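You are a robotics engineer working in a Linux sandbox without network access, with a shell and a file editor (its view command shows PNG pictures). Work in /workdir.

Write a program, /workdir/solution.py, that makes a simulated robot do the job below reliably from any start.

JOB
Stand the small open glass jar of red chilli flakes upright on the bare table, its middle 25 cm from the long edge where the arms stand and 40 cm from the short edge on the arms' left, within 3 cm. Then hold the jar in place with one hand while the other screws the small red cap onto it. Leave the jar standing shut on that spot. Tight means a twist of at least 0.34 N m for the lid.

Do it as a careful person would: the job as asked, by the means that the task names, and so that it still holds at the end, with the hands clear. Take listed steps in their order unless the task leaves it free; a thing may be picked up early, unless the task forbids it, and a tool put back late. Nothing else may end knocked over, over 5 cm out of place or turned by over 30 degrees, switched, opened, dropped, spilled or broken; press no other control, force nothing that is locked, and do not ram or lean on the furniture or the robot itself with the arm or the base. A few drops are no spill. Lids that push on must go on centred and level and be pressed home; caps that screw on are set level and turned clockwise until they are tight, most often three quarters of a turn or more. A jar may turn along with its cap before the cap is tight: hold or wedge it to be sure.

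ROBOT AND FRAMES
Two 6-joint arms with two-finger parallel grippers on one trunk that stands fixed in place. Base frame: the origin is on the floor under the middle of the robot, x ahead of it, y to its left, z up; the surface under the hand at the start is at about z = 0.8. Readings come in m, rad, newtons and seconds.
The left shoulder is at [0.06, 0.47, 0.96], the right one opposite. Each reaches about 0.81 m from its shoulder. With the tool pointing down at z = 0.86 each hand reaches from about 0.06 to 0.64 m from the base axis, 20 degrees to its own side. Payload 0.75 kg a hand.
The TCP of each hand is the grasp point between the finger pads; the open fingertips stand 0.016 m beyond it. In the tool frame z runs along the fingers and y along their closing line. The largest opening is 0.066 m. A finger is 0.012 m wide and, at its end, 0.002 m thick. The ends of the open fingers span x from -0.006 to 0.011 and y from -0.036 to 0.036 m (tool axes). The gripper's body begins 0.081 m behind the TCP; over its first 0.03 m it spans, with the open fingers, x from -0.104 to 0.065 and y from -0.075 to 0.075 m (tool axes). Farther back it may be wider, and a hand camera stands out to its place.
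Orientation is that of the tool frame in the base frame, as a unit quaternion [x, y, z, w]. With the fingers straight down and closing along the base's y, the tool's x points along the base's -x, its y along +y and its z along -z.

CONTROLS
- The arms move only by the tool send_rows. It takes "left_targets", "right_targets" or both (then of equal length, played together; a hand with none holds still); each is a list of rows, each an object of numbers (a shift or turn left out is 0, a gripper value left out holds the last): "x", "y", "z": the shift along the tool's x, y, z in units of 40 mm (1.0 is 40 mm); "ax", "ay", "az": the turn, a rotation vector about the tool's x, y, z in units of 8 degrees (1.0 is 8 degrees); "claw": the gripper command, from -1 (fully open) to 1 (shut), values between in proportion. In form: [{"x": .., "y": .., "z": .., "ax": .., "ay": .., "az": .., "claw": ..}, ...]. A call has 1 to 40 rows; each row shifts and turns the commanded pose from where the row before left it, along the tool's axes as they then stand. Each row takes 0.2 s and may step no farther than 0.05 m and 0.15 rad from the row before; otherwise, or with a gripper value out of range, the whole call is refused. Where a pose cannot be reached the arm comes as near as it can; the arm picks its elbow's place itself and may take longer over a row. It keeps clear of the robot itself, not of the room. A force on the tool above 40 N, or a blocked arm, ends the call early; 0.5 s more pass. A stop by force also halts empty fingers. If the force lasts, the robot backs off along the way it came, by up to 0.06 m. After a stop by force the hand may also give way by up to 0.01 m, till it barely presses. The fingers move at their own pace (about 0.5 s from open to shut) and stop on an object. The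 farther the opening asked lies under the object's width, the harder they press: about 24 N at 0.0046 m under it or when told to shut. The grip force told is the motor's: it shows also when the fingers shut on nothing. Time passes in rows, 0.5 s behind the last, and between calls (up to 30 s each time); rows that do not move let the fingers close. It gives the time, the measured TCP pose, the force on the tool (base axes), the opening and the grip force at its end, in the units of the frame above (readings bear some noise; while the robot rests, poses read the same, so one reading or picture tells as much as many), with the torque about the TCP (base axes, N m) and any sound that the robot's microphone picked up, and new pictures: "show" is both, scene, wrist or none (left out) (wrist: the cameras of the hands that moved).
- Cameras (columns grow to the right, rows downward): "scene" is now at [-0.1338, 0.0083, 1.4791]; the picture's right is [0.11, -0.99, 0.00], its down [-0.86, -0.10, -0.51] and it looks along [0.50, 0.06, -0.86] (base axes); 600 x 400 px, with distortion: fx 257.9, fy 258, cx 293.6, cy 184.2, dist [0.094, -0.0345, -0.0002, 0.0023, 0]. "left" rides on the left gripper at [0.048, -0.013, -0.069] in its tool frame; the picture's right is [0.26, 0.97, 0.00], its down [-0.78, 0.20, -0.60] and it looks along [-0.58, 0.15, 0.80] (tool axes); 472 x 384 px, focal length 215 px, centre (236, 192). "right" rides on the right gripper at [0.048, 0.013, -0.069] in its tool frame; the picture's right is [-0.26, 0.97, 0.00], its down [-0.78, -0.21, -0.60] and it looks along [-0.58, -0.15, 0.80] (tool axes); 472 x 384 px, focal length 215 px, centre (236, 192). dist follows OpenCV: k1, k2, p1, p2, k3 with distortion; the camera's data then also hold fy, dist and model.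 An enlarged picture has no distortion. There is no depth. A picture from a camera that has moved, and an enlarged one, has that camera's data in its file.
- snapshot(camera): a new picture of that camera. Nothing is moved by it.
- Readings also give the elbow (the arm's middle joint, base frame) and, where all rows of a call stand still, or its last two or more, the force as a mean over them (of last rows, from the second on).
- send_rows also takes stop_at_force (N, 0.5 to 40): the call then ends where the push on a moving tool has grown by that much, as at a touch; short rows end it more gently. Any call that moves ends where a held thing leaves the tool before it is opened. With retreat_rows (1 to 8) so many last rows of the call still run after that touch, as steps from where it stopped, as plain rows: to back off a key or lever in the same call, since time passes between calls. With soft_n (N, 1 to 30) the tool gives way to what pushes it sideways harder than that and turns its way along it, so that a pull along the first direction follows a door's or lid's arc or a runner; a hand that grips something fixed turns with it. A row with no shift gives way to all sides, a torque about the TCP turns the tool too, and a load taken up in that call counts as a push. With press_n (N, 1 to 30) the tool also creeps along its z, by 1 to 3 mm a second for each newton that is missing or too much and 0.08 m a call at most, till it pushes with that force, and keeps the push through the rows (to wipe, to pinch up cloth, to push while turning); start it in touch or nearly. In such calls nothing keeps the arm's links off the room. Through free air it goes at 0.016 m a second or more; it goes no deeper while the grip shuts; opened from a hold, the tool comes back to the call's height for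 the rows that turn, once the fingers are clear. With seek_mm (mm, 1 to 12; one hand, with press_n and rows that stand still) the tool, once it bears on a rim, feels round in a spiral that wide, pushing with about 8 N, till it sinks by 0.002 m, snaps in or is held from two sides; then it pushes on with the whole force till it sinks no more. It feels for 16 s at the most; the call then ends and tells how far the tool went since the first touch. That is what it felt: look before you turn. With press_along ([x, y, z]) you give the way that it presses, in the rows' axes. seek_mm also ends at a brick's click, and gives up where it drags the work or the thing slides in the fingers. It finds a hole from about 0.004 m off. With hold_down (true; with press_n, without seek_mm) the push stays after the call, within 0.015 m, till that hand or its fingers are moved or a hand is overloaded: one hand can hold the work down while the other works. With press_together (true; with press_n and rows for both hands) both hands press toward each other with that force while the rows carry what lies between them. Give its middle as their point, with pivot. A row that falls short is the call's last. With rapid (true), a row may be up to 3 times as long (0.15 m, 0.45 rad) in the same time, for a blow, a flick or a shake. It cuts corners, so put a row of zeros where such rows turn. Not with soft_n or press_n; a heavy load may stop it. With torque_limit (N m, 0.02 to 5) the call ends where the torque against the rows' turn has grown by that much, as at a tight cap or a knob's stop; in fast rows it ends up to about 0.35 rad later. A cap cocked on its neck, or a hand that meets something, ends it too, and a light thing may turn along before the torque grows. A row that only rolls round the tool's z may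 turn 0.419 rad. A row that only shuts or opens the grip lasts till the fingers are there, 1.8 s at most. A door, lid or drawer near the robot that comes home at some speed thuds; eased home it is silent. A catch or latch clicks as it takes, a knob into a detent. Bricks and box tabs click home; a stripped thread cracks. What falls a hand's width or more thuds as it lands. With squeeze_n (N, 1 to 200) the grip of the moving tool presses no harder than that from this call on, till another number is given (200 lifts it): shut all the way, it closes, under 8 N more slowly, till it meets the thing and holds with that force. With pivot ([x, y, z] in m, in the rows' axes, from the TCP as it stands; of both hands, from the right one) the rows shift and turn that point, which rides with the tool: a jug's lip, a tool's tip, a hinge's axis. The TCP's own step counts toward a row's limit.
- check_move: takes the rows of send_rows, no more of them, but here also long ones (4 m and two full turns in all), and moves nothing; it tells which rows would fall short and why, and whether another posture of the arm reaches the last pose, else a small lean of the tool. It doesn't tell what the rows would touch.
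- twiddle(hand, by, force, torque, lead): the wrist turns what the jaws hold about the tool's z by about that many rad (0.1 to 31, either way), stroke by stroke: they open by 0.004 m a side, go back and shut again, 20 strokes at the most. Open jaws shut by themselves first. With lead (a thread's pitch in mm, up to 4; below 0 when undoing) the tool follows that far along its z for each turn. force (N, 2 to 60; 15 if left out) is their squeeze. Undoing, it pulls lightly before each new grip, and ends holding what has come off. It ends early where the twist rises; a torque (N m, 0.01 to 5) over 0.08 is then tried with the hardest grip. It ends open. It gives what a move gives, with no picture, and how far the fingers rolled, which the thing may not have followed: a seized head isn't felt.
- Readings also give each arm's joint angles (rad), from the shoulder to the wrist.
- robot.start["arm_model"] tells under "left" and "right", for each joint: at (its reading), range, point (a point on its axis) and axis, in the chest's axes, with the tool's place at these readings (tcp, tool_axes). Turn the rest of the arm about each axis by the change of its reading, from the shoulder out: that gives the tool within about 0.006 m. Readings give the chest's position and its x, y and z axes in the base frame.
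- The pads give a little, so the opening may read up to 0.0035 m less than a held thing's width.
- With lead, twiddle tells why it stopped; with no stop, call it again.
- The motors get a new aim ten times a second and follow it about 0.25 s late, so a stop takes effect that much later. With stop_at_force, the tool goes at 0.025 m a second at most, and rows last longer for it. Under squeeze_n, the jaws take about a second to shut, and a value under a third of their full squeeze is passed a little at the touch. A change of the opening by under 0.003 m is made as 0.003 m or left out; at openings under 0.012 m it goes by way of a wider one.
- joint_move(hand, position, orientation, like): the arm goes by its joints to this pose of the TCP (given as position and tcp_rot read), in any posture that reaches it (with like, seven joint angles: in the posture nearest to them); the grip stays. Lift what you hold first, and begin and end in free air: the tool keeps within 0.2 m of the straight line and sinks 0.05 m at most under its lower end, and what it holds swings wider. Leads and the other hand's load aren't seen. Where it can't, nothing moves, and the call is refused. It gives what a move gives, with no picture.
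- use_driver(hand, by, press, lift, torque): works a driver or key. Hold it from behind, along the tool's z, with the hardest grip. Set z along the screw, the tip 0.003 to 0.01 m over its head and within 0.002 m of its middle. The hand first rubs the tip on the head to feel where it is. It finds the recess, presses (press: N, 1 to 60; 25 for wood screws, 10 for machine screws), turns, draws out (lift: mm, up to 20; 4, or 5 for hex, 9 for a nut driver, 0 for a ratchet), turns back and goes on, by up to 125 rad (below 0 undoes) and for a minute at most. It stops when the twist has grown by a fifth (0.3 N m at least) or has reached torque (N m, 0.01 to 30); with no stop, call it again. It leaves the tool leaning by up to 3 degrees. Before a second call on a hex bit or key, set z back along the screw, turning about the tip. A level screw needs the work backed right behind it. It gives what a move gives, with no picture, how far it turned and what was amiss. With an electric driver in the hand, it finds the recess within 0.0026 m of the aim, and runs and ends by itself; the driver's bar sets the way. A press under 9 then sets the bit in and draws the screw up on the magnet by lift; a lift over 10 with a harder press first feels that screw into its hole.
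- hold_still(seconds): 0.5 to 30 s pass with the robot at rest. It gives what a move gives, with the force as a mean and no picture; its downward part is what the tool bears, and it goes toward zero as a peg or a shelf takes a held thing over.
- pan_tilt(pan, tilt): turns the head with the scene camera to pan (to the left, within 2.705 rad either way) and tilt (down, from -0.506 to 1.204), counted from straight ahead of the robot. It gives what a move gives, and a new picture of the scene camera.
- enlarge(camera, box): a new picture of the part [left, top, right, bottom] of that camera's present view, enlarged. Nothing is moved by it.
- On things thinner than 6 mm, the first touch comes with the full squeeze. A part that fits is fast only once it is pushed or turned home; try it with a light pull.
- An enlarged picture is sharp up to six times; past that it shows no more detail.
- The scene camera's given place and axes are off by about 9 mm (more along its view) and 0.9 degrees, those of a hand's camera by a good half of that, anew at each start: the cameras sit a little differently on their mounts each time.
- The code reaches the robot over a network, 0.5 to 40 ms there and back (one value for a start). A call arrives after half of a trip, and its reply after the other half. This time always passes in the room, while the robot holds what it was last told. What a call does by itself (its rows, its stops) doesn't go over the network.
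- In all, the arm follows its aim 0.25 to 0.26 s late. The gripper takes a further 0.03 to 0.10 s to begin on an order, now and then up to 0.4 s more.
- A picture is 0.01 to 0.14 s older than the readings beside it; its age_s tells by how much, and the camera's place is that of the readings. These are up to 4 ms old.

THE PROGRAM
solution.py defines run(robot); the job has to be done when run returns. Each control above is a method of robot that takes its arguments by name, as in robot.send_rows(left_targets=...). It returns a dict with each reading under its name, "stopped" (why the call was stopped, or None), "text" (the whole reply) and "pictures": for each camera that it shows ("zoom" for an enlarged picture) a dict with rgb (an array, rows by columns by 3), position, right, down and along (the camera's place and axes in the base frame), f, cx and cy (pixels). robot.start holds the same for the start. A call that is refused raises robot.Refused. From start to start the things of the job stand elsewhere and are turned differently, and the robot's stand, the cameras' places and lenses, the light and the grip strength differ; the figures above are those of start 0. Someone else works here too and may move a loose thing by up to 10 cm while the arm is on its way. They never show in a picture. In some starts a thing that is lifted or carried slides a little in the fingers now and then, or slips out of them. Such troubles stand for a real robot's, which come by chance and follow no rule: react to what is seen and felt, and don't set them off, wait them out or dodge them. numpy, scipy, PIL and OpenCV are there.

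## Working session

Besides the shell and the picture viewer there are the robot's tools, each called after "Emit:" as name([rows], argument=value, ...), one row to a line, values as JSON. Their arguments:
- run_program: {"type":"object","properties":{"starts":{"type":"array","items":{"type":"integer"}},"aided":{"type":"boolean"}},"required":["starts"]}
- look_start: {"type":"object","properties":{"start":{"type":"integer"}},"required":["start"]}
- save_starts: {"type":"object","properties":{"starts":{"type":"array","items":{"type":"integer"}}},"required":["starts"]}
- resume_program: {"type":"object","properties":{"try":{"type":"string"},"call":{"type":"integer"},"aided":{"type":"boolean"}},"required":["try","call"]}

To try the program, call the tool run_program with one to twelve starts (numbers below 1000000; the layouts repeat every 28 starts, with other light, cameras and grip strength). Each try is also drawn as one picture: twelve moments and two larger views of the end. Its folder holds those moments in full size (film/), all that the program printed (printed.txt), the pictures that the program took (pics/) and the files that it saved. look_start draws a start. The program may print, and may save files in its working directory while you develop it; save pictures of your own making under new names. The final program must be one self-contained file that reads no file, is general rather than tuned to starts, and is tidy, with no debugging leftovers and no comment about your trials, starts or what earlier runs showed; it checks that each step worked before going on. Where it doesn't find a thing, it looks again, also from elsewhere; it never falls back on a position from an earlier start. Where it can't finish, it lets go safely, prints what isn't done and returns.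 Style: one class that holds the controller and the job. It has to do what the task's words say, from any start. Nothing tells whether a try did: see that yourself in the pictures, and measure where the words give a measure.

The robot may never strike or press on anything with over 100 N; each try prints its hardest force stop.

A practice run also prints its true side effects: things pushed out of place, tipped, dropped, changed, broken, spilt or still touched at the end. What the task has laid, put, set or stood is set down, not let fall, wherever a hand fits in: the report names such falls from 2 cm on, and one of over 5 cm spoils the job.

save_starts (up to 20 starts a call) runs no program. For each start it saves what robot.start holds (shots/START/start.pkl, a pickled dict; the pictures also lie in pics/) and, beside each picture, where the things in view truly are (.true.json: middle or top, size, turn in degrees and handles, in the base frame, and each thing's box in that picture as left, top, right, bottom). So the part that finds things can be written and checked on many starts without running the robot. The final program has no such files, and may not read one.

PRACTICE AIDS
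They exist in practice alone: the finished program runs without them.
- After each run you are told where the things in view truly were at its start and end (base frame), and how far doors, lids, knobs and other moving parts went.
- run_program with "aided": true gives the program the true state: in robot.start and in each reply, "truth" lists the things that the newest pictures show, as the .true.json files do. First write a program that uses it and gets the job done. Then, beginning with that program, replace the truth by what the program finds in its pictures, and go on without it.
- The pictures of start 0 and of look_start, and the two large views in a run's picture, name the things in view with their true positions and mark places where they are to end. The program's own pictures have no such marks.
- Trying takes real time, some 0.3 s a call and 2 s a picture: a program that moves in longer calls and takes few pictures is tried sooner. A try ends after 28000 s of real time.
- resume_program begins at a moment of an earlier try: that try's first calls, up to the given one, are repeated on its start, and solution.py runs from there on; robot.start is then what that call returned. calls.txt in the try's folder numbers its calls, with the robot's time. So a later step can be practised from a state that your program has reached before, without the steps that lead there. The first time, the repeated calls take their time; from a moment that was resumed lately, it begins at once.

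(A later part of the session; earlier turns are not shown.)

```bash
cd /workdir; sed -n 420,800p dev/main.py
```

```text
        self.robot = robot
        self.state = robot.start
        self.chest = frame(np.array(robot.start["chest axes"]).T, robot.start["chest position"])
        self.model = {h: {k: np.array(v, float) for k, v in robot.start["arm_model"][h].items()} for h in HANDS}
        self.shoulder = {h: place(self.chest, self.model[h]["point"][1]) for h in HANDS}
        self.aim = {h: self.joints(h) for h in HANDS}
        self.lag = {h: np.array([[-3, -30, -15, -3, -6, -7], [3, 2, 8, 3, 6, 7]]) * 1e-3 for h in HANDS}
        self.pressing = {h: False for h in HANDS}
        self.mount = {h: np.linalg.inv(self.forward(h, self.aim[h])) @ as_view(robot.start["pictures"][h]).pose
                      for h in HANDS}
        self.errors = np.zeros(31)
        self.sightings = []
        self.lens = self.table = self.goal = self.spot = self.bowl = None
        self.cap, self.jar = (SimpleNamespace(**kind, pose=None, grasp=None, taken=None) for kind in (CAP, JAR))
        self.things = {"left": self.cap, "right": self.jar}
        self.standing = self.seated = self.tight = False

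    def call(self, control, **arguments):
        try:
            reply = getattr(self.robot, control)(**arguments)
        except self.robot.Refused as refusal:
            raise RuntimeError(f"{control} was refused: {refusal}") from None
        if "left_position" in reply:
            self.state = reply
            for hand in (h for h in HANDS if f"({h} hand)" in reply["text"] and reply["stopped"]):
                self.aim[hand] = self.joints(hand)
        return reply

    # Kinematics

    def forward(self, hand, q, with_jacobian=False):
        """Tool pose as the motors would read it at these joint angles."""
        m, T, lines = self.model[hand], self.chest, []
        for i, angle in zip(JOINTS, q):
            axis, point = unit(m["axis"][i]), m["point"][i]
            lines.append((T[:3, :3] @ axis, place(T, point)))
            R = turn(axis * (angle - m["at"][i]))
            T = T @ frame(R, point - R @ point)
        U, _, V = np.linalg.svd(m["tool_axes"].T)
        T = T @ frame(U @ V, m["tcp"])
        if not with_jacobian:
            return T
        axes, points = np.array(lines).transpose(1, 0, 2)
        return T, np.hstack([np.cross(axes, T[:3, 3] - points), axes]).T

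    def joints(self, hand):
        """Joint readings, sharpened by the finer reading of the tool's position."""
        q = np.array(self.state[hand + "_joint angles"])[JOINTS]
        T, J = self.forward(hand, q, True)
        J = J[:3]
        return q + J.T @ np.linalg.solve(J @ J.T + 0.04 * np.eye(3), self.state[hand + "_position"] - T[:3, 3])

    def arm_errors(self, hand, errors=None):
        """An arm's joint offsets, the error of its camera's mount, and that of the table's height."""
        errors = self.errors if errors is None else errors
        start = 7 + 12 * HANDS.index(hand)
        return errors[start:start + 6], errors[start + 6:start + 12], errors[6]

    def tool(self, hand, q=None, errors=None):
        """True tool pose at these joint readings."""
        offsets, _, height = self.arm_errors(hand, errors)
        return shifted(self.forward(hand, (self.joints(hand) if q is None else q) + offsets), height * UP)

    def camera(self, hand, q=None, errors=None):
        return self.tool(hand, q, errors) @ self.mount[hand] @ nudge(self.arm_errors(hand, errors)[1])

    def scene_camera(self, errors=None):
        return self.lens.pose @ nudge((self.errors if errors is None else errors)[:6])

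    def bearing(self, hand, point):
        return np.arctan2(*(point - self.shoulder[hand])[1::-1])

    def solve(self, hand, goal, flat=False):
        """Joint readings that truly put the tool at goal; flat keeps the forearm unrolled and frees the heading.

        The elbow stays bent, so at the end of the reach the tool leans.
        """
        offsets, _, height = self.arm_errors(hand)
        low, high = self.model[hand]["range"][JOINTS].T + [[0.03], [-0.03]]
        low[ELBOW] = 0.58
        q, free = np.clip(self.joints(hand), low, high), np.ones(6)
        if flat:
            q[FOREARM] = free[FOREARM] = 0
        elif goal[2, 2] < -0.9:
            q[FOREARM], q[WRIST] = 0, 1.5
        for turning in (0.3, 0.02):
            weight = np.array([1, 1, 1, turning, turning, 0 if flat else turning])
            for _ in range(60):
                T, J = self.forward(hand, q + offsets, True)
                J, gap = J * weight[:, None] * free, pose_gap(shifted(goal, -height * UP), T) * weight
                step = np.linalg.solve(J.T @ J + (1e-6 + 0.1 * gap @ gap) * np.eye(6), J.T @ gap)
                q = np.clip(q + step, low, high)
                if np.abs(step).max() < 1e-5:
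                    break
            free[ELBOW] = q[ELBOW] > low[ELBOW]
        return q

    # Motion

    def send(self, hand, aim, pace):
        """Moves the joints' aim along a straight line in joint space; False if the arm was stopped."""
        last, end = self.forward(hand, self.aim[hand]), self.forward(hand, aim)
        gap = pose_gap(end, last)
        count = int(np.ceil(max(np.linalg.norm(gap[:3]) / pace, np.abs(aim - self.aim[hand]).max() / 0.12,
                                np.linalg.norm(gap[3:]) / 0.12, 1)))
        path = np.linspace(self.aim[hand], aim, min(count, 40) + 1)
        if np.abs(path[:, WRIST]).min() < 0.12:
            reply = self.call("joint_move", hand=hand, position=end[:3, 3].tolist(), like=np.insert(aim, 2, 0).tolist(),
                              orientation=Rotation.from_matrix(end[:3, :3]).as_quat().tolist())
        else:
            rows = []
            for pose in (self.forward(hand, q) for q in path[1:]):
                step, last = np.linalg.inv(last) @ pose, pose
                values = np.r_[step[:3, 3] / 0.04, rotvec(step[:3, :3]) / np.radians(8)]
                rows.append(dict(zip(("x", "y", "z", "ax", "ay", "az"), map(float, values))))
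            reply = self.call("send_rows", **{hand + "_targets": rows})
        arrived = not reply["stopped"] and "out of reach" not in reply["text"]
        self.aim[hand] = aim if arrived else self.joints(hand)
        return arrived

    def drive(self, hand, target, pace=0.02, touching=False):
        """Takes the joints to target, aiming past it by what friction and sag hold back in free air."""
        start, lag = self.joints(hand), self.lag[hand]
        wanted = target - start
        active, side = np.abs(wanted) > [0.001, 0.003, 0.003, 0.002, 0.002, 0.004], (wanted > 0).astype(int)
        aim = np.where(active, target + lag[side, range(6)], self.aim[hand])
        arrived, self.pressing[hand] = self.send(hand, aim, pace), touching
        self.check_grasp(self.things[hand])
        if arrived and not touching:
            now = self.joints(hand)
            for j in np.flatnonzero(active):
                if (now[j] - start[j]) * np.sign(wanted[j]) > 0.004:
                    lag[side[j], j] += 0.7 * (aim[j] - now[j] - lag[side[j], j])
                else:
                    lag[side[j], j] += np.clip(target[j] - now[j], -0.006, 0.006)
            np.clip(lag, [-0.01, -0.065, -0.04, -0.01, -0.015, -0.02], [0.01, 0.02, 0.03, 0.01, 0.015, 0.02], out=lag)
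        return arrived

    def go(self, hand, goal, pace=0.02, within=None, touching=False):
        """Moves the true tool to goal and, given limits, settles it within them."""
        flat, stops = hand == "right" and goal[2, 2] > -0.97, 0
        for _ in range(6):
            target = self.solve(hand, goal, flat)
            if not self.drive(hand, target, pace, touching):
                stops += 1
                if stops == 4:
                    raise RuntimeError(f"the {hand} arm is held up")
            elif within is None or is_within(pose_gap(self.tool(hand, target), self.tool(hand)), within):
                return

    def ease(self, shift, touching=False):
        """A small shift of the left fingertips by the fewest joints, which is the most exact."""
        q = self.joints("left")
        _, J = jacobian(lambda q: place(self.tool("left", q), CAP_HEIGHT * UP), q)
        if shift[:2].any():
            q[[WAIST, WRIST]] += np.linalg.solve(J[:2, [WAIST, WRIST]], shift[:2])
        q[SHOULDER] += shift[2] / J[2, SHOULDER]
        self.drive("left", q, 0.004, touching)

    def grip(self, hand, gap):
        """Opens or shuts the fingers to gap; an arm that presses goes slack first, so that it doesn't jump."""
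        self.things[hand].grasp = None
        if self.pressing[hand]:
            self.pressing[hand], q = False, self.joints(hand)
            self.send(hand, q + np.clip(self.aim[hand] - q, *([[0.7, 0.3], [0.3, 0.7]] @ self.lag[hand])), 0.01)
        rows = [{"claw": float(np.clip(1 - 2 * gap / OPEN, -1, 1))}]
        for _ in range(3):
            if not self.call("send_rows", **{hand + "_targets": rows})["stopped"]:
                return self.state[hand + "_finger_gap"]
        raise RuntimeError(f"the {hand} fingers are held up")

    def check_grasp(self, thing):
        if thing.grasp is not None and self.state[thing.hand + "_finger_gap"] < 0.025:
            thing.grasp = None
            raise RuntimeError(f"the {thing.name} slipped out of the fingers")

    def withdraw(self, hand):
        """Opens the hand, lifts it clear and parks it out of the scene camera's way."""
        park = hand_pose([0.33, 0.94 * self.shoulder[hand][1], 1.14], 0)
        if self.state[hand + "_finger_gap"] < OPEN - 0.004:
            self.grip(hand, OPEN)
        T = self.tool(hand)
        if T[2, 3] < 0.935:
            self.go(hand, shifted(T, (0.945 - T[2, 3]) * UP), 0.01)
        if T[2, 3] < 0.98:
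            self.go(hand, shifted(T, (1.0 - T[2, 3]) * UP - 0.05 * level(self.bearing(hand, T[:3, 3]))))
        if apart(T[:3, 3], park[:3, 3]) > 0.03:
            self.go(hand, park, 0.035)

    # Seeing

    def zoom(self, centre, power):
        """Enlarged scene picture around a point."""
        seen = place(np.linalg.inv(self.scene_camera()), centre)
        pixel = cv2.projectPoints(seen[None], np.zeros(3), np.zeros(3), self.lens.K, self.lens.dist)[0].ravel()
        whole = np.array(self.lens.rgb.shape[1::-1])
        corner = np.clip(pixel - whole / power / 2, 0, whole - whole / power)
        box = [int(c) for c in np.r_[corner, corner + whole / power]]
        return as_view(self.call("enlarge", camera="scene", box=box)["pictures"]["zoom"], self.scene_camera())

    def survey(self):
        """Builds a sharp mosaic of the near part of the table."""
        self.call("pan_tilt", pan=0.15, tilt=0.88)
        picture = self.call("snapshot", camera="scene")["pictures"]["scene"]
        self.lens = as_view(picture)
        self.lens.dist = np.array(picture["dist"], float)
        K = np.array([[1000.0, 0, 900], [0, 1000, 400], [0, 0, 1]])
        total, weight = np.zeros((900, 1800, 3), np.float32), np.zeros((900, 1800, 1), np.float32)
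        for x in (0.62, 0.28):
            for y in (0.44, 0.08, -0.28):
                tile = self.zoom(np.array([x, y, TABLE_Z]), 3.6)
                ramp = np.minimum.outer(*[np.minimum(np.arange(n), np.arange(n)[::-1]) for n in tile.rgb.shape[:2]])
                warp = (K @ np.linalg.inv(tile.K))[:2]
                ramp = cv2.warpAffine(ramp.clip(0, 30).astype(np.float32), warp, (1800, 900))[..., None]
                total += cv2.warpAffine(tile.rgb, warp, (1800, 900), flags=cv2.INTER_CUBIC) * ramp
                weight += ramp
        rgb = np.maximum(total / np.maximum(weight, 1e-6), 1) * (weight > 0)
        self.table = SimpleNamespace(rgb=rgb, K=K, pose=self.scene_camera())

    def hand_views(self, *hands):
        pictures = self.call("send_rows", **{h + "_targets": [{}] for h in hands}, show="wrist")["pictures"]
        return [as_view(pictures[h], self.camera(h)) for h in hands]

    def count_sightings(self, hand):
        return sum(s.hand == hand for s in self.sightings)

    def look(self, hand):
        """A picture from the hand, which also betters the arm's model where enough of the table shows."""
        view, = self.hand_views(hand)
        pairs = register(view, self.table, 60 if self.count_sightings(hand) < 2 else 24)
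        if pairs:
            self.sightings.append(SimpleNamespace(hand=hand, q=self.joints(hand), K=view.K, play=np.zeros(6),
                                                  pairs=pairs))
            self.calibrate()
            view.pose = self.camera(hand)
        return view

    def calibrate(self):
        """Fits joint offsets, camera mounts and the scene camera's pose to all sightings."""
        arm = [0.06] * 6 + [0.007] * 3 + [0.004] * 3
        prior = np.diag(np.array([0.012] * 3 + [0.008] * 3 + [0.004] + arm * 2) ** -2)
        play = np.diag(np.array([0.002, 0.002, 0.003, 0.004, 0.004, 0.008]) ** -2)

        def miss(x):
            errors = self.errors.copy()
            errors[used] = x
            pixels, source, weights = s.pairs
            points = on_level(self.table.K, self.scene_camera(errors), source)
            seen = project(s.K, self.camera(s.hand, s.q + s.play, errors), points)
            return np.einsum("nij,nj->ni", weights, seen - pixels).ravel() / 0.4

        for _ in range(6):
            A, b, parts = prior.copy(), prior @ self.errors, []
            for s in self.sightings:
                used = np.r_[0:7, 7 + 12 * HANDS.index(s.hand) + np.arange(12)]
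                r, J = jacobian(miss, self.errors[used])
                P = J[:, 7:13]
                solved = np.linalg.solve(P.T @ P + play, np.c_[P.T @ J, P.T @ r + play @ s.play])
                A[np.ix_(used, used)] += J.T @ J - J.T @ P @ solved[:, :-1]
                b[used] += J.T @ r - J.T @ P @ solved[:, -1]
                parts.append((s, used, solved))
            step = -np.linalg.solve(A, b)
            self.errors = self.errors + step
            for s, used, solved in parts:
                s.play = s.play - solved[:, -1] - solved[:, :-1] @ step[used]
            if np.abs(step).max() < 5e-4:
                break
        self.table.pose = self.scene_camera()

    def learn_arm(self, hand, poses):
        """Looks at the table from these poses (x, y, z, heading, pitch) till three looks are placed."""
        for *position, heading, pitch in poses:
            if self.count_sightings(hand) < 3:
                self.go(hand, hand_pose(position, heading, np.radians(pitch)), 0.035)
                self.look(hand)
        self.withdraw(hand)
        if self.count_sightings(hand) < 2:
            raise RuntimeError(f"the {hand} camera doesn't make out the table")

    def make_out(self, thing, view, feet):
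        """Whether the view shows the thing standing near one of these points, which then gives its pose."""
        starts = []
        for foot in feet:
            away = unit((foot - view.pose[:3, 3]) * [1, 1, 0])
            starts += [upright(self.floor(foot) + depth * away) for depth in (-0.016, -0.006, 0.006)]
        pose, _ = locate(view, thing, starts, STANDING)
        thing.pose = thing.pose if pose is None else pose
        return pose is not None

    def search(self, thing):
        """Finds a standing thing, and the bowl, with the scene camera or else from the hands."""
        for centre in ([0.4, -0.03], [0.45, 0.3], [0.45, -0.3]):
            wide = self.zoom(on_table(centre), 1.8)
            bowl = find_bowl(wide)
            self.bowl = self.bowl if bowl is None else bowl
            for foot in sorted(red_places(wide, thing), key=lambda p: p[0])[:4]:
                if self.make_out(thing, self.zoom(foot + thing.height / 2 * UP, 6), [foot]):
                    return
        for hand in (h for h in HANDS if self.things[h].grasp is None):
            for x, y in ((0.32, 0.25), (0.5, 0.25), (0.5, 0.05), (0.32, 0.0)):
                self.go(hand, hand_pose([x, y * np.sign(self.shoulder[hand][1]), 1.05], 0, np.radians(70)), 0.035)
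                view = self.look(hand)
                if self.make_out(thing, view, red_places(view, thing)):
                    self.withdraw(hand)
                    return
            self.withdraw(hand)
        raise RuntimeError(f"the {thing.name} is nowhere to be seen")

    def confirm(self, thing, view):
        """Measures a standing thing anew, which has to be about where it was."""
        pose, _ = locate(view, thing, [upright(thing.pose[:3, 3])], STANDING)
        if pose is None or apart(pose[:3, 3], thing.pose[:3, 3]) > 0.015:
            raise RuntimeError(f"the {thing.name} isn't where it was")
        thing.pose = pose

    def measure_hold(self, thing):
        """Measures how a thing sits in the fingers, where it may have slid or swung; False if that doesn't show."""
        view, = self.hand_views(thing.hand)
        self.check_grasp(thing)
        tool = self.tool(thing.hand)
        slid = [shifted(tool @ thing.grasp, -slide * UP) for slide in np.arange(0, thing.height / 2, 0.005)]
        pose, share = locate(view, thing, slid, thing.in_hand)
        if share < 1.8 * thing.support:
            swings = [tool @ nudge([0, angle, 0, 0, 0, 0]) @ np.linalg.inv(tool) for angle in (-0.4, -0.2, 0, 0.2, 0.4)]
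            swung, better = locate(view, thing, [swing @ T for swing in swings for T in slid[::2]], LOOSE)
            pose = swung if pose is None or better > share + 0.08 else pose
        if pose is not None:
            thing.pose, thing.grasp = pose, np.linalg.inv(tool) @ pose
        return pose is not None

    def sits_right(self, thing):
        """Whether a held thing is seen where it was in the fingers when they shut."""
        if not self.measure_hold(thing):
            return False
        moved = pose_gap(thing.grasp, thing.taken.grasp)
        return np.linalg.norm(moved[:3]) < thing.hover / 3.5 and tilt(thing.grasp, thing.taken.grasp[:3, 2]) < 0.15

    def check_hold(self, thing):
        if not self.sits_right(thing):
            raise RuntimeError(f"the {thing.name} has slid in the fingers")

    def gauge(self):
        """Where the cap's foot is from the middle of the jar's rim, by all cameras, in the left hand's frame."""
        cap, jar = self.cap, self.jar
        views = self.hand_views(*HANDS) + [self.zoom(place(jar.pose, 0.07 * UP), 6)]
        self.check_grasp(cap)
        self.check_grasp(jar)
        start = cap.pose if cap.grasp is None else self.tool("left") @ cap.grasp
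        toward = -level(self.bearing("right", self.spot))
        fits = [fit(views, [(jar, upright(self.foot(jar) + nearer * toward), (0.005, 0.003, 0.005)),
                            (cap, start, LOOSE)], [(0.01, 1e-4), (0.015, 0.004), (0.003, 0.004)])
                for nearer in (0, 0.004)]
        poses, shares = max(fits, key=lambda found: found[1].sum())
        if shares[0] < jar.support or shares[1] < 0.6 * cap.support:
            raise RuntimeError("the cap isn't seen over the jar")
        jar.pose, cap.pose = poses
        if cap.grasp is not None:
            cap.grasp = np.linalg.inv(self.tool("left")) @ cap.pose
        return cap.pose[:3, 3] - place(jar.pose, jar.height * UP)

    def cap_is_on_jar(self):
        """Whether the scene camera shows the cap on the free jar, which then gives the cap's pose."""
        cap, jar = self.cap, self.jar
        starts = [jar.pose @ upright((jar.height + depth) * UP) for depth in (HOME, 0)]
        pose, _ = locate(self.zoom(place(jar.pose, 0.07 * UP), 6), cap, starts, (0.001, 0.006, 0.05))
        if pose is None or apart(pose[:3, 3], jar.pose[:3, 3]) > 0.008:
            return False
        cap.pose = pose
        return True

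    # Handling

    def room(self, T, *things):
        """Clearance of the gripper at T from the bowl and from these standing things."""
        cylinders = [(t.pose[:3, 3], t.width / 2, t.pose[2, 3] + t.height) for t in things if t.pose is not None]
        if self.bowl is not None:
            cylinders.append((self.bowl, BOWL_RADIUS, BOWL_RIM))
        return min([clearance(T, *c) for c in cylinders], default=1.0)

    def jar_pose(self, foot, height, pitch):
        return hand_pose(foot + height * UP, self.bearing("right", foot), pitch)
```

```bash
cd /workdir; sed -n 800,1140p dev/main.py
```

```text
        return hand_pose(foot + height * UP, self.bearing("right", foot), pitch)

    def floor(self, point):
        """The point under this one on which a thing would stand."""
        in_bowl = self.bowl is not None and apart(point, self.bowl) < 0.05
        return np.r_[point[:2], BOWL_FLOOR if in_bowl else TABLE_Z]

    def close_in(self, thing, grasp_pose, offsets, within):
        """Comes up to a standing thing by way of offsets from its grasp pose, looking at each, and grips it."""
        hand = thing.hand
        for offset in offsets:
            self.go(hand, shifted(grasp_pose(), offset), within=(0.004, 0.006, 0.03))
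            self.confirm(thing, self.look(hand))
        for _ in range(3):
            self.go(hand, grasp_pose(), 0.008, within)
            self.confirm(thing, *self.hand_views(hand))
            if is_within(pose_gap(grasp_pose(), self.tool(hand)), (2 * within[0], 2 * within[1], 1)):
                break
        self.shut(thing)
        self.confirm(thing, *self.hand_views(hand))
        thing.grasp = thing.taken.grasp = np.linalg.inv(self.tool(hand)) @ thing.pose

    def shut(self, thing):
        gap = self.grip(thing.hand, 0)
        if not -0.006 < gap - thing.width < 0.003:
            raise RuntimeError(f"the fingers didn't close on the {thing.name}")
        tool = self.tool(thing.hand)
        thing.grasp = np.linalg.inv(tool) @ thing.pose
        thing.taken = SimpleNamespace(grasp=thing.grasp, pitch=np.arccos(tool[:3, 2] @ level(heading_of(tool))))

    def foot(self, thing):
        return place(self.tool(thing.hand), thing.grasp[:3, 3])

    def carry(self, thing, foot, pace=0.015, within=None, heading=None, touching=False):
        """Takes a held thing's foot to a point, upright as far as the hand may lean for that."""
        heading = self.bearing(thing.hand, foot) if heading is None else heading
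        R = hand_pose(foot, heading, thing.taken.pitch)[:3, :3]
        R = turn(np.clip(np.cross(R @ thing.grasp[:3, 2], UP), -thing.lean, thing.lean)) @ R
        self.go(thing.hand, frame(R, foot - R @ thing.grasp[:3, 3]), pace, within, touching)

    def lift(self, thing, height):
        """Raises a gripped thing straight up and checks that it came along."""
        self.carry(thing, self.floor(self.foot(thing)) + height * UP, 0.01, heading=heading_of(self.tool(thing.hand)))
        self.check_hold(thing)

    def set_down(self, thing):
        """Lowers a held thing till it bears on what is under it, rights it if it leans, and lets go."""
        hand, point = thing.hand, self.floor(self.foot(thing))
        for depth in (0.002, 0.005, 0.008, 0.012):
            self.carry(thing, point - depth * UP, 0.006, heading=heading_of(self.tool(hand)), touching=True)
            self.measure_hold(thing)
            if self.foot(thing)[2] < point[2] + 0.003 + thing.width / 2 * tilt(thing.pose):
                break
        for _ in range(3):
            if tilt(thing.pose) > 0.12:
                over = (self.foot(thing) - self.tool(hand)[:3, 3]) * [1, 1, 0]
                self.go(hand, shifted(self.tool(hand), over - 0.002 * UP), 0.005, touching=True)
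                self.measure_hold(thing)
        thing.pose = upright(self.floor(self.foot(thing)))
        self.grip(hand, OPEN)

    # The job

    def prepare(self):
        """Learns the arms' errors and measures the spot."""
        self.sightings = []
        self.survey()
        self.learn_arm("left", [(0.33, 0.3, 0.98, 0.6, 90), (0.45, 0.15, 0.96, -1.9, 90), (0.35, 0.12, 0.96, 0.9, 90),
                                (0.4, 0.25, 1.02, -0.6, 90), (0.42, 0.2, 1.0, 1.5, 90)])
        self.learn_arm("right", [(0.33, -0.25, 1.02, 1.9, 90), (0.36, -0.05, 1.0, 0.2, 90), (0.45, 0.05, 1.0, 0.9, 55),
                                 (0.4, 0.0, 1.02, 0.9, 70), (0.35, 0.1, 1.0, 1.1, 50)])
        self.goal = find_goal(self.table)
        if self.goal is None:
            raise RuntimeError("the table's edges don't show")

    def choose_spot(self):
        """The place well inside the tolerance that eases the left arm's reach and clears the bowl."""
        def worth(spot):
            room = self.room(self.jar_pose(spot, HOLD_HEIGHT, HOLD_PITCH))
            stretch = max(apart(spot, self.shoulder["left"]) - 0.55, 0)
            return 2 * min(room, 0.012) - stretch - 0.3 * apart(spot, self.goal)

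        self.spot = max((self.goal + distance * level(heading) for distance in np.linspace(0, 0.02, 5)
                         for heading in np.arange(0, 2 * np.pi, 0.25)), key=worth)

    def cap_heading(self, stroke=-1):
        """The left hand's heading at the start (1) or end (-1) of a stroke; between them it clears the right hand."""
        return self.bearing("right", self.goal) + stroke * HALF_STROKE

    def cap_rest(self):
        """A place on the table that is out of the right arm's way."""
        return self.goal + [-0.06, 0.24, 0]

    def take_cap(self):
        """Picks the cap up and holds it low over its resting place."""
        cap, usual = self.cap, self.cap_heading()
        self.search(cap)

        def grasp_pose(heading):
            return hand_pose(place(cap.pose, CAP_HEIGHT * UP), heading)

        heading = max(usual + np.arange(-1.5, 1.8, 0.25),
                      key=lambda h: min(self.room(grasp_pose(h), self.jar), 0.03) - 0.002 * abs(h - usual))
        self.close_in(cap, lambda: grasp_pose(heading), [0.14 * UP, 0.04 * UP], (0.001, 0.001, 0.012))
        self.lift(cap, cap.hover)
        self.carry(cap, self.cap_rest() + cap.hover * UP, 0.02, heading=usual)

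    def fetch_jar(self):
        """Lifts the jar from above, as out of the bowl, and stands it where it can be taken from the side."""
        jar = self.jar

        def grasp_pose():
            return self.jar_pose(jar.pose[:3, 3], PICK_HEIGHT, PICK_PITCH)

        def worth(point):
            return min(self.room(self.jar_pose(point, HOLD_HEIGHT, HOLD_PITCH)), 0.02) - 0.1 * apart(point, self.goal)

        back = -grasp_pose()[:3, 2]
        self.close_in(jar, grasp_pose, [0.15 * back, 0.085 * back], (0.0015, 0.003, 0.015))
        halt = max((on_table(self.shoulder["right"]) + 0.655 * level(self.bearing("right", self.goal) + swing)
                    for swing in np.arange(0, 0.21, 0.02)), key=worth)
        start, high = on_table(self.foot(jar)), (BOWL_RIM - TABLE_Z + 0.03) * UP
        self.lift(jar, jar.hover)
        if self.bowl is not None and apart(start, self.bowl) < BOWL_RADIUS + 0.03:
            self.carry(jar, start + high)
            self.check_hold(jar)
            self.carry(jar, start + high + unit(halt - start) * min(apart(halt, start), 0.125), 0.025)
        self.carry(jar, halt + jar.hover * UP, 0.02)
        self.measure_hold(jar)
        self.set_down(jar)
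        for pitch in np.linspace(PICK_PITCH, HOLD_PITCH, 4)[1:-1]:
            self.go("right", self.jar_pose(jar.pose[:3, 3], HOLD_HEIGHT + 0.015, pitch))

    def hold_jar(self, above):
        """Grips the jar from the side, after a look from that much higher."""
        self.close_in(self.jar, lambda: self.jar_pose(self.jar.pose[:3, 3], HOLD_HEIGHT, HOLD_PITCH), [above * UP],
                      (0.002, 0.003, 0.015))

    def shift_jar(self):
        """Carries the jar to its spot in short legs, so that it isn't dragged far if it slides down."""
        jar, start = self.jar, on_table(self.foot(self.jar))
        self.lift(jar, jar.hover)
        for point in np.linspace(start, self.spot, 2 + int(apart(start, self.spot) / 0.03))[1:]:
            self.carry(jar, point + jar.hover * UP, 0.01)
            self.check_hold(jar)
        if apart(self.foot(jar), self.spot) > 0.002:
            self.carry(jar, self.spot + 0.8 * jar.hover * UP, 0.01, (0.002, 0.01, 0.03))
            self.check_hold(jar)
        self.set_down(jar)

    def stand_jar(self):
        """Ends with the jar on its spot and the right hand holding it from the side."""
        jar, self.standing = self.jar, False
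        self.search(jar)
        self.choose_spot()
        beside = self.jar_pose(jar.pose[:3, 3], HOLD_HEIGHT, HOLD_PITCH)
        if 0.6 < apart(beside[:3, 3], self.shoulder["right"]) < 0.78 and self.room(beside) > 0:
            self.go("right", shifted(beside, 0.14 * UP - 0.04 * beside[:3, 2]), 0.03)
            self.go("right", shifted(beside, 0.075 * UP), within=(0.003, 0.01, 0.03))
        else:
            self.fetch_jar()
        self.hold_jar(0.016)
        for _ in range(3):
            if apart(jar.pose[:3, 3], self.spot) < 0.006:
                break
            self.shift_jar()
            self.hold_jar(0.008)
        if apart(jar.pose[:3, 3], self.goal) > TOLERANCE - 0.004:
            raise RuntimeError("the jar doesn't stand on its spot")
        self.standing = True

    def beside_jar(self):
        """A point for the cap's foot from which it can pass level over the neck."""
        return on_table(self.jar.pose[:3, 3]) - 0.1 * level(self.bearing("left", self.spot)) + 0.117 * UP

    def bring_cap(self):
        """Takes the cap up to the jar, after a new grip if it has slid in the fingers."""
        cap, heading = self.cap, self.cap_heading()
        if not self.sits_right(cap):
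            self.set_down(cap)
            self.close_in(cap, lambda: hand_pose(place(cap.pose, CAP_HEIGHT * UP), heading), [0.02 * UP],
                          (0.001, 0.001, 0.012))
            self.lift(cap, cap.hover)
        self.carry(cap, self.beside_jar(), heading=heading)
        if not self.measure_hold(cap):
            raise RuntimeError("the cap isn't seen in the fingers")

    def reach_for_cap(self):
        """Brings the open left hand down around the cap that lies on the jar."""
        for height in (0.09, 0.03, 0):
            self.go("left", hand_pose(place(self.cap.pose, (CAP_HEIGHT + height) * UP), self.cap_heading()),
                    within=(0.003, 0.004, 0.03))
            self.gauge()

    def seat_cap(self):
        """Lowers the cap over the neck, which it passes only when centred within a millimetre."""
        cap, jar, heading = self.cap, self.jar, self.cap_heading()
        self.carry(cap, place(jar.pose, (jar.height + 0.012) * UP), 0.012, (0.003, 0.004, 0.02), heading)
        self.gauge()
        for attempt in range(7):
            aside = 0.001 * min(attempt, 1) * level(2.4 * attempt)
            self.carry(cap, place(jar.pose, (jar.height + 0.005) * UP) + aside, 0.005, (0.0015, 0.002, 0.015), heading)
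            offset = self.gauge()
            for _ in range(4):
                if apart(offset, aside) < 0.0006:
                    break
                self.ease((aside - offset) * [1, 1, 0])
                offset = self.gauge()
            self.ease(-(offset[2] + 0.005) * UP, touching=True)
            for _ in range(4):
                offset = self.gauge()
                if offset[2] < -0.003:
                    self.ease((SEATED - offset[2]) * UP, touching=True)
                    if self.let_cap_settle():
                        return
                    break
                self.ease(np.r_[(aside - offset)[:2], -0.005 - offset[2]], touching=True)
            self.ease((0.007 - self.gauge()[2]) * UP)
        raise RuntimeError("the cap doesn't go over the neck")

    def let_cap_settle(self):
        """Opens the fingers a little; True if the cap lies level on the thread, else it is gripped again."""
        cap, jar = self.cap, self.jar
        self.grip("left", cap.width + 0.009)
        cap.pose = upright(place(jar.pose, (jar.height + SEATED) * UP))
        self.seated = self.gauge()[2] < SEATED + 0.002 and tilt(cap.pose, jar.pose[:3, 2]) < 0.08
        if not self.seated:
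            self.regrip_cap(self.cap_heading())
        return self.seated

    def regrip_cap(self, heading):
        """Rolls the opened hand to heading and grips the cap on the jar squarely; gives the wrist's friction."""
        cap = self.cap
        if cap.grasp is not None:
            self.grip("left", cap.width + 0.009)
        q = self.joints("left")
        q[ROLL] += heading - heading_of(self.tool("left"))
        self.drive("left", q)
        friction = -self.twist()
        for _ in range(4):
            self.gauge()
            gap = place(cap.pose, CAP_HEIGHT * UP) - self.tool("left")[:3, 3]
            if is_within(gap, (0.0015, 0.003, 0)):
                break
            self.ease(gap)
        self.shut(cap)
        return friction

    def twist(self):
        """The left wrist's torque against a clockwise turn."""
        return -self.forward("left", self.joints("left"))[:3, 2] @ self.state["left_torque"]

    def screw_cap(self):
        """Turns the cap stroke by stroke till the twist is well past tight, or the jar begins to turn along."""
        frictions, twists = [], [0.0]
        for _ in range(8):
            frictions.append(self.regrip_cap(self.cap_heading(1)))
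            end = self.joints("left")[ROLL] - 2 * HALF_STROKE
            while self.joints("left")[ROLL] > end + 0.03:
                q = self.joints("left")
                q[ROLL] = max(q[ROLL] - (0.25 if twists[-1] < 0.12 else 0.08), end)
                q[SHOULDER] += 0.004
                self.drive("left", q, touching=True)
                twists.append(self.twist() - np.clip(np.mean(frictions), 0.02, 0.1))
                if min(twists[-2:]) > TIGHT + 0.07 or min(twists[-5:]) > TIGHT:
                    if self.gauge()[2] > (SEATED + HOME) / 2:
                        raise RuntimeError("the cap binds before it is down")
                    self.tight = True
                    return
        raise RuntimeError("the cap doesn't get tight")

    def regroup(self):
        """Sets down what is held and parks the hands; a cap that sits well is kept, over its resting place."""
        cap, jar = self.cap, self.jar
        if jar.grasp is not None and not self.standing:
            self.set_down(jar)
        if cap.grasp is not None and not self.seated:
            if apart(self.foot(cap), jar.pose[:3, 3]) < 0.05:
                self.carry(cap, on_table(self.foot(cap)) + 0.117 * UP, 0.006, heading=self.cap_heading())
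                self.carry(cap, self.beside_jar(), heading=self.cap_heading())
            if self.foot(cap)[2] > TABLE_Z + 2 * cap.hover:
                self.carry(cap, self.cap_rest() + cap.hover * UP, heading=self.cap_heading())
            if not self.sits_right(cap):
                self.set_down(cap)
        if cap.grasp is None or self.seated:
            self.withdraw("left")
        self.withdraw("right")

    def carry_on(self):
        """Looks how far the job has come and does the rest."""
        cap, jar = self.cap, self.jar
        self.regroup()
        if self.goal is None:
            self.prepare()
        self.search(jar)
        self.standing = apart(jar.pose[:3, 3], self.goal) < TOLERANCE - 0.003
        capped = cap.grasp is None and self.cap_is_on_jar()
        self.seated, self.tight = self.seated and capped, self.tight and capped
        if self.standing and self.tight:
            return True
        if not capped and cap.grasp is None:
            self.take_cap()
        self.stand_jar()
        if not self.tight:
            if capped:
                self.reach_for_cap()
            else:
                self.bring_cap()
            if not (capped and self.let_cap_settle()):
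                self.seat_cap()
            self.screw_cap()
        return False

    def let_go(self):
        """Sets down whatever is held and parks the hands, as far as that goes."""
        def lay_cap_down():
            if self.cap.grasp is not None:
                self.set_down(self.cap)

        for step in (self.regroup, lay_cap_down, self.regroup):
            try:
                step()
            except SETBACKS as setback:
                print(f"Setback: {setback}.")

    def work(self):
        for _ in range(14):
            try:
                if self.carry_on():
                    print("The jar stands shut on its spot.")
                    return
            except SETBACKS as setback:
                print(f"Setback: {setback}.")
        self.let_go()
        steps = {"standing the jar on its spot": self.standing, "setting the cap on": self.seated,
                 "screwing it tight": self.tight, "the last check": False}
        print("Not done:", ", ".join(step for step, done in steps.items() if not done) + ".")


def run(robot):
    JarCapper(robot).work()
```

```bash
cd /workdir; cat dev/foot.py; cat dev/mk.sh; cat dev/ed.py; cat dev/summ.py; cat dev/tr.py; cat dev/tw.py; ls runs | tail -30
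```

```text
import pickle,sys,time,traceback,functools
np.set_printoptions(precision=4,suppress=True,linewidth=200)
NAMES={'jar':'spice jar','cap':'lid'}
class Spy:
    def __init__(s,r): s.r=r;s.start=r.start;s.Refused=r.Refused;s.log=[('start',{},r.start)];s.gaps={}
    def __getattr__(s,n):
        def f(**k):
            try: o=getattr(s.r,n)(**k)
            except s.r.Refused as e:
                print('REFUSED',n,e);raise
            s.log.append((n,k,o))
            ex=[x for x in o['text'].split('\n') if not x.startswith(('left_','right_','left joints allow','right joints allow','chest','head','time','truth','stops so far'))] if n not in('enlarge','snapshot') else []
            if ex: print('   !#%d'%(len(s.log)-1),n,' | '.join(ex)[:400])
            return o
        return f
    def truth(s,name):
        for n,k,o in s.log[::-1]:
            for th in o.get('truth') or []:
                if th['name']==name: return th
def mm(x): return (np.asarray(x)*1000).round(1)
def dg(x): return np.degrees(x).round(1)
def small(v): return SimpleNamespace(**{**v.__dict__,'rgb':v.rgb.astype(np.uint8)})
_locate,_fit=locate,fit
J=None;LAST=[]
def fit(views,guesses,*a):
    r=_fit(views,guesses,*a);LAST.append(r[1]);return r
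def locate(view,thing,starts,spread):
    starts=list(starts);LAST.clear();p,best=_locate(view,thing,starts,spread)
    t=J.robot.truth(NAMES[thing.name]);s='  locate #%d %s shares %s'%(len(J.robot.log)-1,thing.name,np.sort(np.ravel(LAST))[::-1][:3].round(2))
    if p is not None:
        s+=' foot %s tilt %s'%(mm(p[:3,3]),dg(p[:2,2]))
        if t: s+=' -truth %s (tilt %s)'%(mm(place(p,thing.height/2*UP)-t['centre']),t['tilt'])
        l=np.linalg.inv(J.tool(thing.hand))@p
        if np.linalg.norm(l[:3,3])<0.12: s+=' tcp-foot %s gap %s'%(mm(J.tool(thing.hand)[:3,3]-p[:3,3]),mm(J.state[thing.hand+'_finger_gap']))
    print(s);J.mark('locate',name=thing.name,view=small(view),starts=starts,spread=spread,pose=p);return p,best
class Dev(JarCapper):
    def __init__(s,r): s.marks=[];s.drives=[];super().__init__(r)
    def mark(s,tag,**k):
        s.marks.append(dict(tag=tag,call=len(s.robot.log)-1,q={h:s.joints(h) for h in HANDS},tool={h:s.tool(h) for h in HANDS},gap={h:s.state[h+'_finger_gap'] for h in HANDS},
            truth={n:s.robot.truth(n) for n in('spice jar','lid','cereal bowl')},**k))
    def look(s,hand):
        p0=s.camera(hand);n=len(s.sightings);v=super().look(hand);g=pose_gap(v.pose,p0)
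        print('  look #%d'%(len(s.robot.log)-1),hand,len(s.sightings[-1].pairs[0]) if len(s.sightings)>n else 'unplaced','change',mm(g[:3]),dg(g[3:]),'play',dg(s.sightings[-1].play) if len(s.sightings)>n else '');return v
    def drive(s,hand,target,*a,**k):
        q0=s.joints(hand);a0=s.aim[hand].copy();ok=super().drive(hand,target,*a,**k);g=pose_gap(s.tool(hand,target),s.tool(hand))
        print('    drive #%d'%(len(s.robot.log)-1),hand[0],s.robot.log[-1][0][:4],'at',mm(s.tool(hand)[:3,3]),'miss',mm(g[:3]),dg(np.linalg.norm(g[3:])),'F',s.state[hand+'_wrist_force'],'tw %.2f'%s.twist() if hand=='left' else '', 'rMz %.2f'%s.state['right_torque'][2],'gap',mm(s.state[hand+'_finger_gap']),'el %.2f'%s.joints(hand)[2],'t',s.state['time'])
        s.drives.append(dict(hand=hand,q0=q0,aim0=a0,target=target.copy(),aim=s.aim[hand].copy(),q=s.joints(hand),ok=ok,call=len(s.robot.log)-1,F=s.state[hand+'_wrist_force'],M=s.state[hand+'_torque']));return ok
    def hand_views(s,*h):
        s.views=super().hand_views(*h);return s.views
    def zoom(s,*a):
        s.zoomed=super().zoom(*a);return s.zoomed
    def gauge(s,*a,**k):
        LAST.clear();d=None
        try: d=super().gauge(*a,**k);return d
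        finally:
            tj,tl=s.robot.truth('spice jar'),s.robot.truth('lid')
            print('  gauge #%d'%(len(s.robot.log)-1),'off',None if d is None else mm(d),'tilts',dg(s.jar.pose[:2,2]),dg(s.cap.pose[:2,2]),np.round(max(LAST,key=sum),2) if LAST else '','held' if s.cap.grasp is not None else 'free',*(('| truth',mm(np.array(tl['centre'])-tj['centre']-[0,0,0.059]),tj['tilt'],tl['tilt'],'yaw',tj['yaw'],tl['yaw']) if tj and tl else ()))
            s.mark('gauge',views=[small(v) for v in s.views+[s.zoomed]],jar=s.jar.pose,cap=s.cap.pose,offset=d,held=s.cap.grasp is not None,tight=s.tight)
def stage(name):
    f=getattr(JarCapper,name)
    def g(s,*a,**k):
        print('==',name,*[x.name for x in a if hasattr(x,'name')],'#%d'%(len(s.robot.log)-1),'t',s.state['time'])
        if name in KEEP:
            d={k:v for k,v in s.__dict__.items() if k not in('robot','marks','drives','views','zoomed','table','state')}
            pickle.dump(d,open('at_%d.pkl'%(len(s.robot.log)-1),'wb'))
        r=f(s,*a,**k)
        if name=='prepare': print('  goal',mm(s.goal),'errors',dg(s.errors[7:13]),dg(s.errors[19:25]),mm(s.errors[6]))
        if name=='choose_spot': print('  spot',mm(s.spot),'bowl',s.bowl,'room',mm(s.room(s.jar_pose(s.spot,HOLD_HEIGHT,HOLD_PITCH))))
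        return r
    setattr(Dev,name,g)
KEEP=('take_cap','stand_jar','bring_cap','seat_cap','screw_cap','regroup')
for n in KEEP+('prepare','choose_spot','search','fetch_jar','shift_jar','hold_jar','set_down','shut','regrip_cap','let_cap_settle','reach_for_cap','let_go'): stage(n)
def script(j,spy): j.work()
RESUME=None
def run(robot):
    global J
    spy=Spy(robot);f=open('out.txt','w');so=sys.stdout;sys.stdout=f
    if RESUME:
        J=j=Dev.__new__(Dev);j.__dict__.update(pickle.load(open('/workdir/runs/%s/at_%d.pkl'%RESUME,'rb')));j.robot=spy;j.state=robot.start;j.marks=[];j.drives=[]
        j.table=pickle.load(open('/workdir/runs/%s/state.pkl'%RESUME[0],'rb'))['table'];j.table.rgb=j.table.rgb.astype(np.float32);j.table.pose=j.scene_camera()
    else: J=j=Dev(spy)
    try: script(j,spy)
    except Exception: traceback.print_exc(file=f);print('EXC',repr(sys.exc_info()[1]),file=so)
    finally:
        sys.stdout=so;f.close()
        print(*[l.strip() for l in open('out.txt') if l.startswith(('Setback','The jar','Not done'))])
        d={k:v for k,v in j.__dict__.items() if k not in('robot','views','zoomed')}
        if d.get('table') is not None: d['table']=SimpleNamespace(**{**d['table'].__dict__,'rgb':d['table'].rgb.astype(np.float16)})
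        pickle.dump(d,open('state.pkl','wb'))
        pickle.dump([(n,k,{a:b for a,b in o.items() if a!='pictures'}) for n,k,o in spy.log],open('log.pkl','wb'))
cat dev/main.py dev/foot.py ${1:+dev/$1.py} > solution.py
s=open('/workdir/dev/main.py').read()
def rep(a,b):
    global s
    assert s.count(a)>=1,a
    s=s.replace(a,b)
def block(a,b,new):
    global s
    i=s.index(a);j=s.index(b,i+1);s=s[:i]+new+s[j:]
def save(): open('/workdir/dev/main.py','w').write(s)
import sys,glob,pickle,re,numpy as np
for d in sorted(glob.glob('/workdir/runs/%s_*'%sys.argv[1]),key=lambda d:int(d.split('start')[1])):
    try: S=pickle.load(open(d+'/state.pkl','rb'))
    except Exception: print(d,'no state');continue
    T=open(d+'/out.txt').read();L=pickle.load(open(d+'/log.pkl','rb'))
    tr=lambda o:{x['name']:x for x in o.get('truth') or []}
    last={};first={};ev=[];prev={}
    for i,(n,k,o) in enumerate(L):
        t=tr(o);last.update(t)
        for a in t: first.setdefault(a,t[a])
        for name,h in(('spice jar','right'),('lid','left')):
            if name in t and h+'_position' in o:
                g=o[h+'_finger_gap'];dz=o[h+'_position'][2]-t[name]['centre'][2];c=np.array(t[name]['centre'])
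                p=prev.get(name)
                if p and p[0]<0.045 and g<0.045 and abs(dz-p[1])>0.004: ev.append('#%d %s slid %.0f(z%.0f,t%d)'%(i,name[-3:],1e3*(dz-p[1]),1e3*c[2]-800,t[name]['tilt']))
                if p and p[0]>0.06 and g>0.06 and np.linalg.norm(c-p[2])>0.008: ev.append('#%d %s moved %.0f(t%d)'%(i,name[-3:],1e3*np.linalg.norm(c-p[2]),t[name]['tilt']))
                prev[name]=(g,dz,c)
    s='%s t%.0f'%(d.split('start')[1],[o['time'] for n,k,o in L if 'time' in o][-1])
    if 'lid' in first and 'spice jar' in last:
        g=np.array(first['lid']['centre'])[:2]+[0.11,0.06];e=np.array(last['spice jar']['centre'])
        s+=' off %s goalerr %s lidz %.0f'%(((e[:2]-g)*1e3).round(),((S['goal'][:2]-g)*1e3).round() if S['goal'] is not None else None,1e3*(last['lid']['centre'][2]-e[2]))
        if 'cereal bowl' in last: s+=' bowl %.0f'%(1e3*np.linalg.norm(np.array(last['cereal bowl']['centre'])-first['cereal bowl']['centre']))
    sc=T.split('== screw_cap')
    tw=re.findall(r'tw (\S+) rMz (\S+) gap 3',sc[-1]) if len(sc)>1 else []
    seat=T.split('== seat_cap')[-1].split('== screw_cap')[0] if '== seat_cap' in T else ''
    print(s,'gauges',seat.count('gauge #'),'settles',seat.count('let_cap'),'strokes',sc[-1].count('regrip_cap') if len(sc)>1 else 0,'tw',[a for a,b in tw[-5:]],'setdowns',T.count('== set_down'),*ev,*re.findall(r'Setback.*|Not done.*|!#.{0,90}|Traceback',T),sep=' ')
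import pickle,sys,numpy as np
L=pickle.load(open(f'/workdir/runs/{sys.argv[1]}/log.pkl','rb'));a,b=int(sys.argv[2]),int(sys.argv[3])
for i,(n,k,o) in enumerate(L):
    if a<=i<=b:
        t={x['name']:x for x in o.get('truth') or []}
        print(i,n[:5],o.get('time'),'R',o.get('right_position'),o.get('right_finger_gap'),'L',o.get('left_position'),o.get('left_finger_gap'),*[(m[:3],t[m]['centre'],t[m]['tilt'],t[m]['yaw']) for m in('spice jar','lid') if m in t])
import pickle,glob,numpy as np,re,sys
for d in sorted(glob.glob('/workdir/runs/%s_*'%sys.argv[1])):
    T=open(d+'/out.txt').read();L=pickle.load(open(d+'/log.pkl','rb'))
    if '== screw_cap' not in T: continue
    sc=T.split('== screw_cap')[1].split('== regroup')[0]
    rows=re.findall(r'drive #(\d+) l.*tw (\S+) rMz (\S+) gap (\S+)',sc)
    fr=[float(r[1]) for r in rows if float(r[3])>42]
    held=[r for r in rows if float(r[3])<42];out=[];y0=None
    free=np.median([[float(r[1]),float(r[2])] for r in held[:8]],0)
    for c,tw,mz,g in held[-6:]:
        t={x['name']:x for x in L[int(c)][2].get('truth') or []}
        if 'lid' in t and 'spice jar' in t:
            a=np.array([t['spice jar']['yaw'],t['lid']['yaw']-t['spice jar']['yaw']]);y0=a if y0 is None else y0;e=((y0-a+180)%360-180)
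            if float(tw)>0.17 or out: out.append('%s/%s j%d c%d'%(tw[1:],mz[2:],e[0],e[1]))
    print(d.split('runs/')[1].replace('start',''),'back %.2f free %.2f %.2f gf %s'%(np.mean(fr),*free,L[int(held[-1][0])][2]['right_grasp_force']),'|',' | '.join(out))
023_start19
023_start27
023_start3
023_start5
023_start6
024_start10
024_start11
024_start12
024_start13
024_start14
024_start20
024_start23
024_start24
024_start25
024_start26
024_start8
024_start9
025_start28
025_start29
025_start30
025_start31
025_start32
025_start33
025_start34
025_start35
025_start38
025_start54
025_start59
025_start87
026_start35
```

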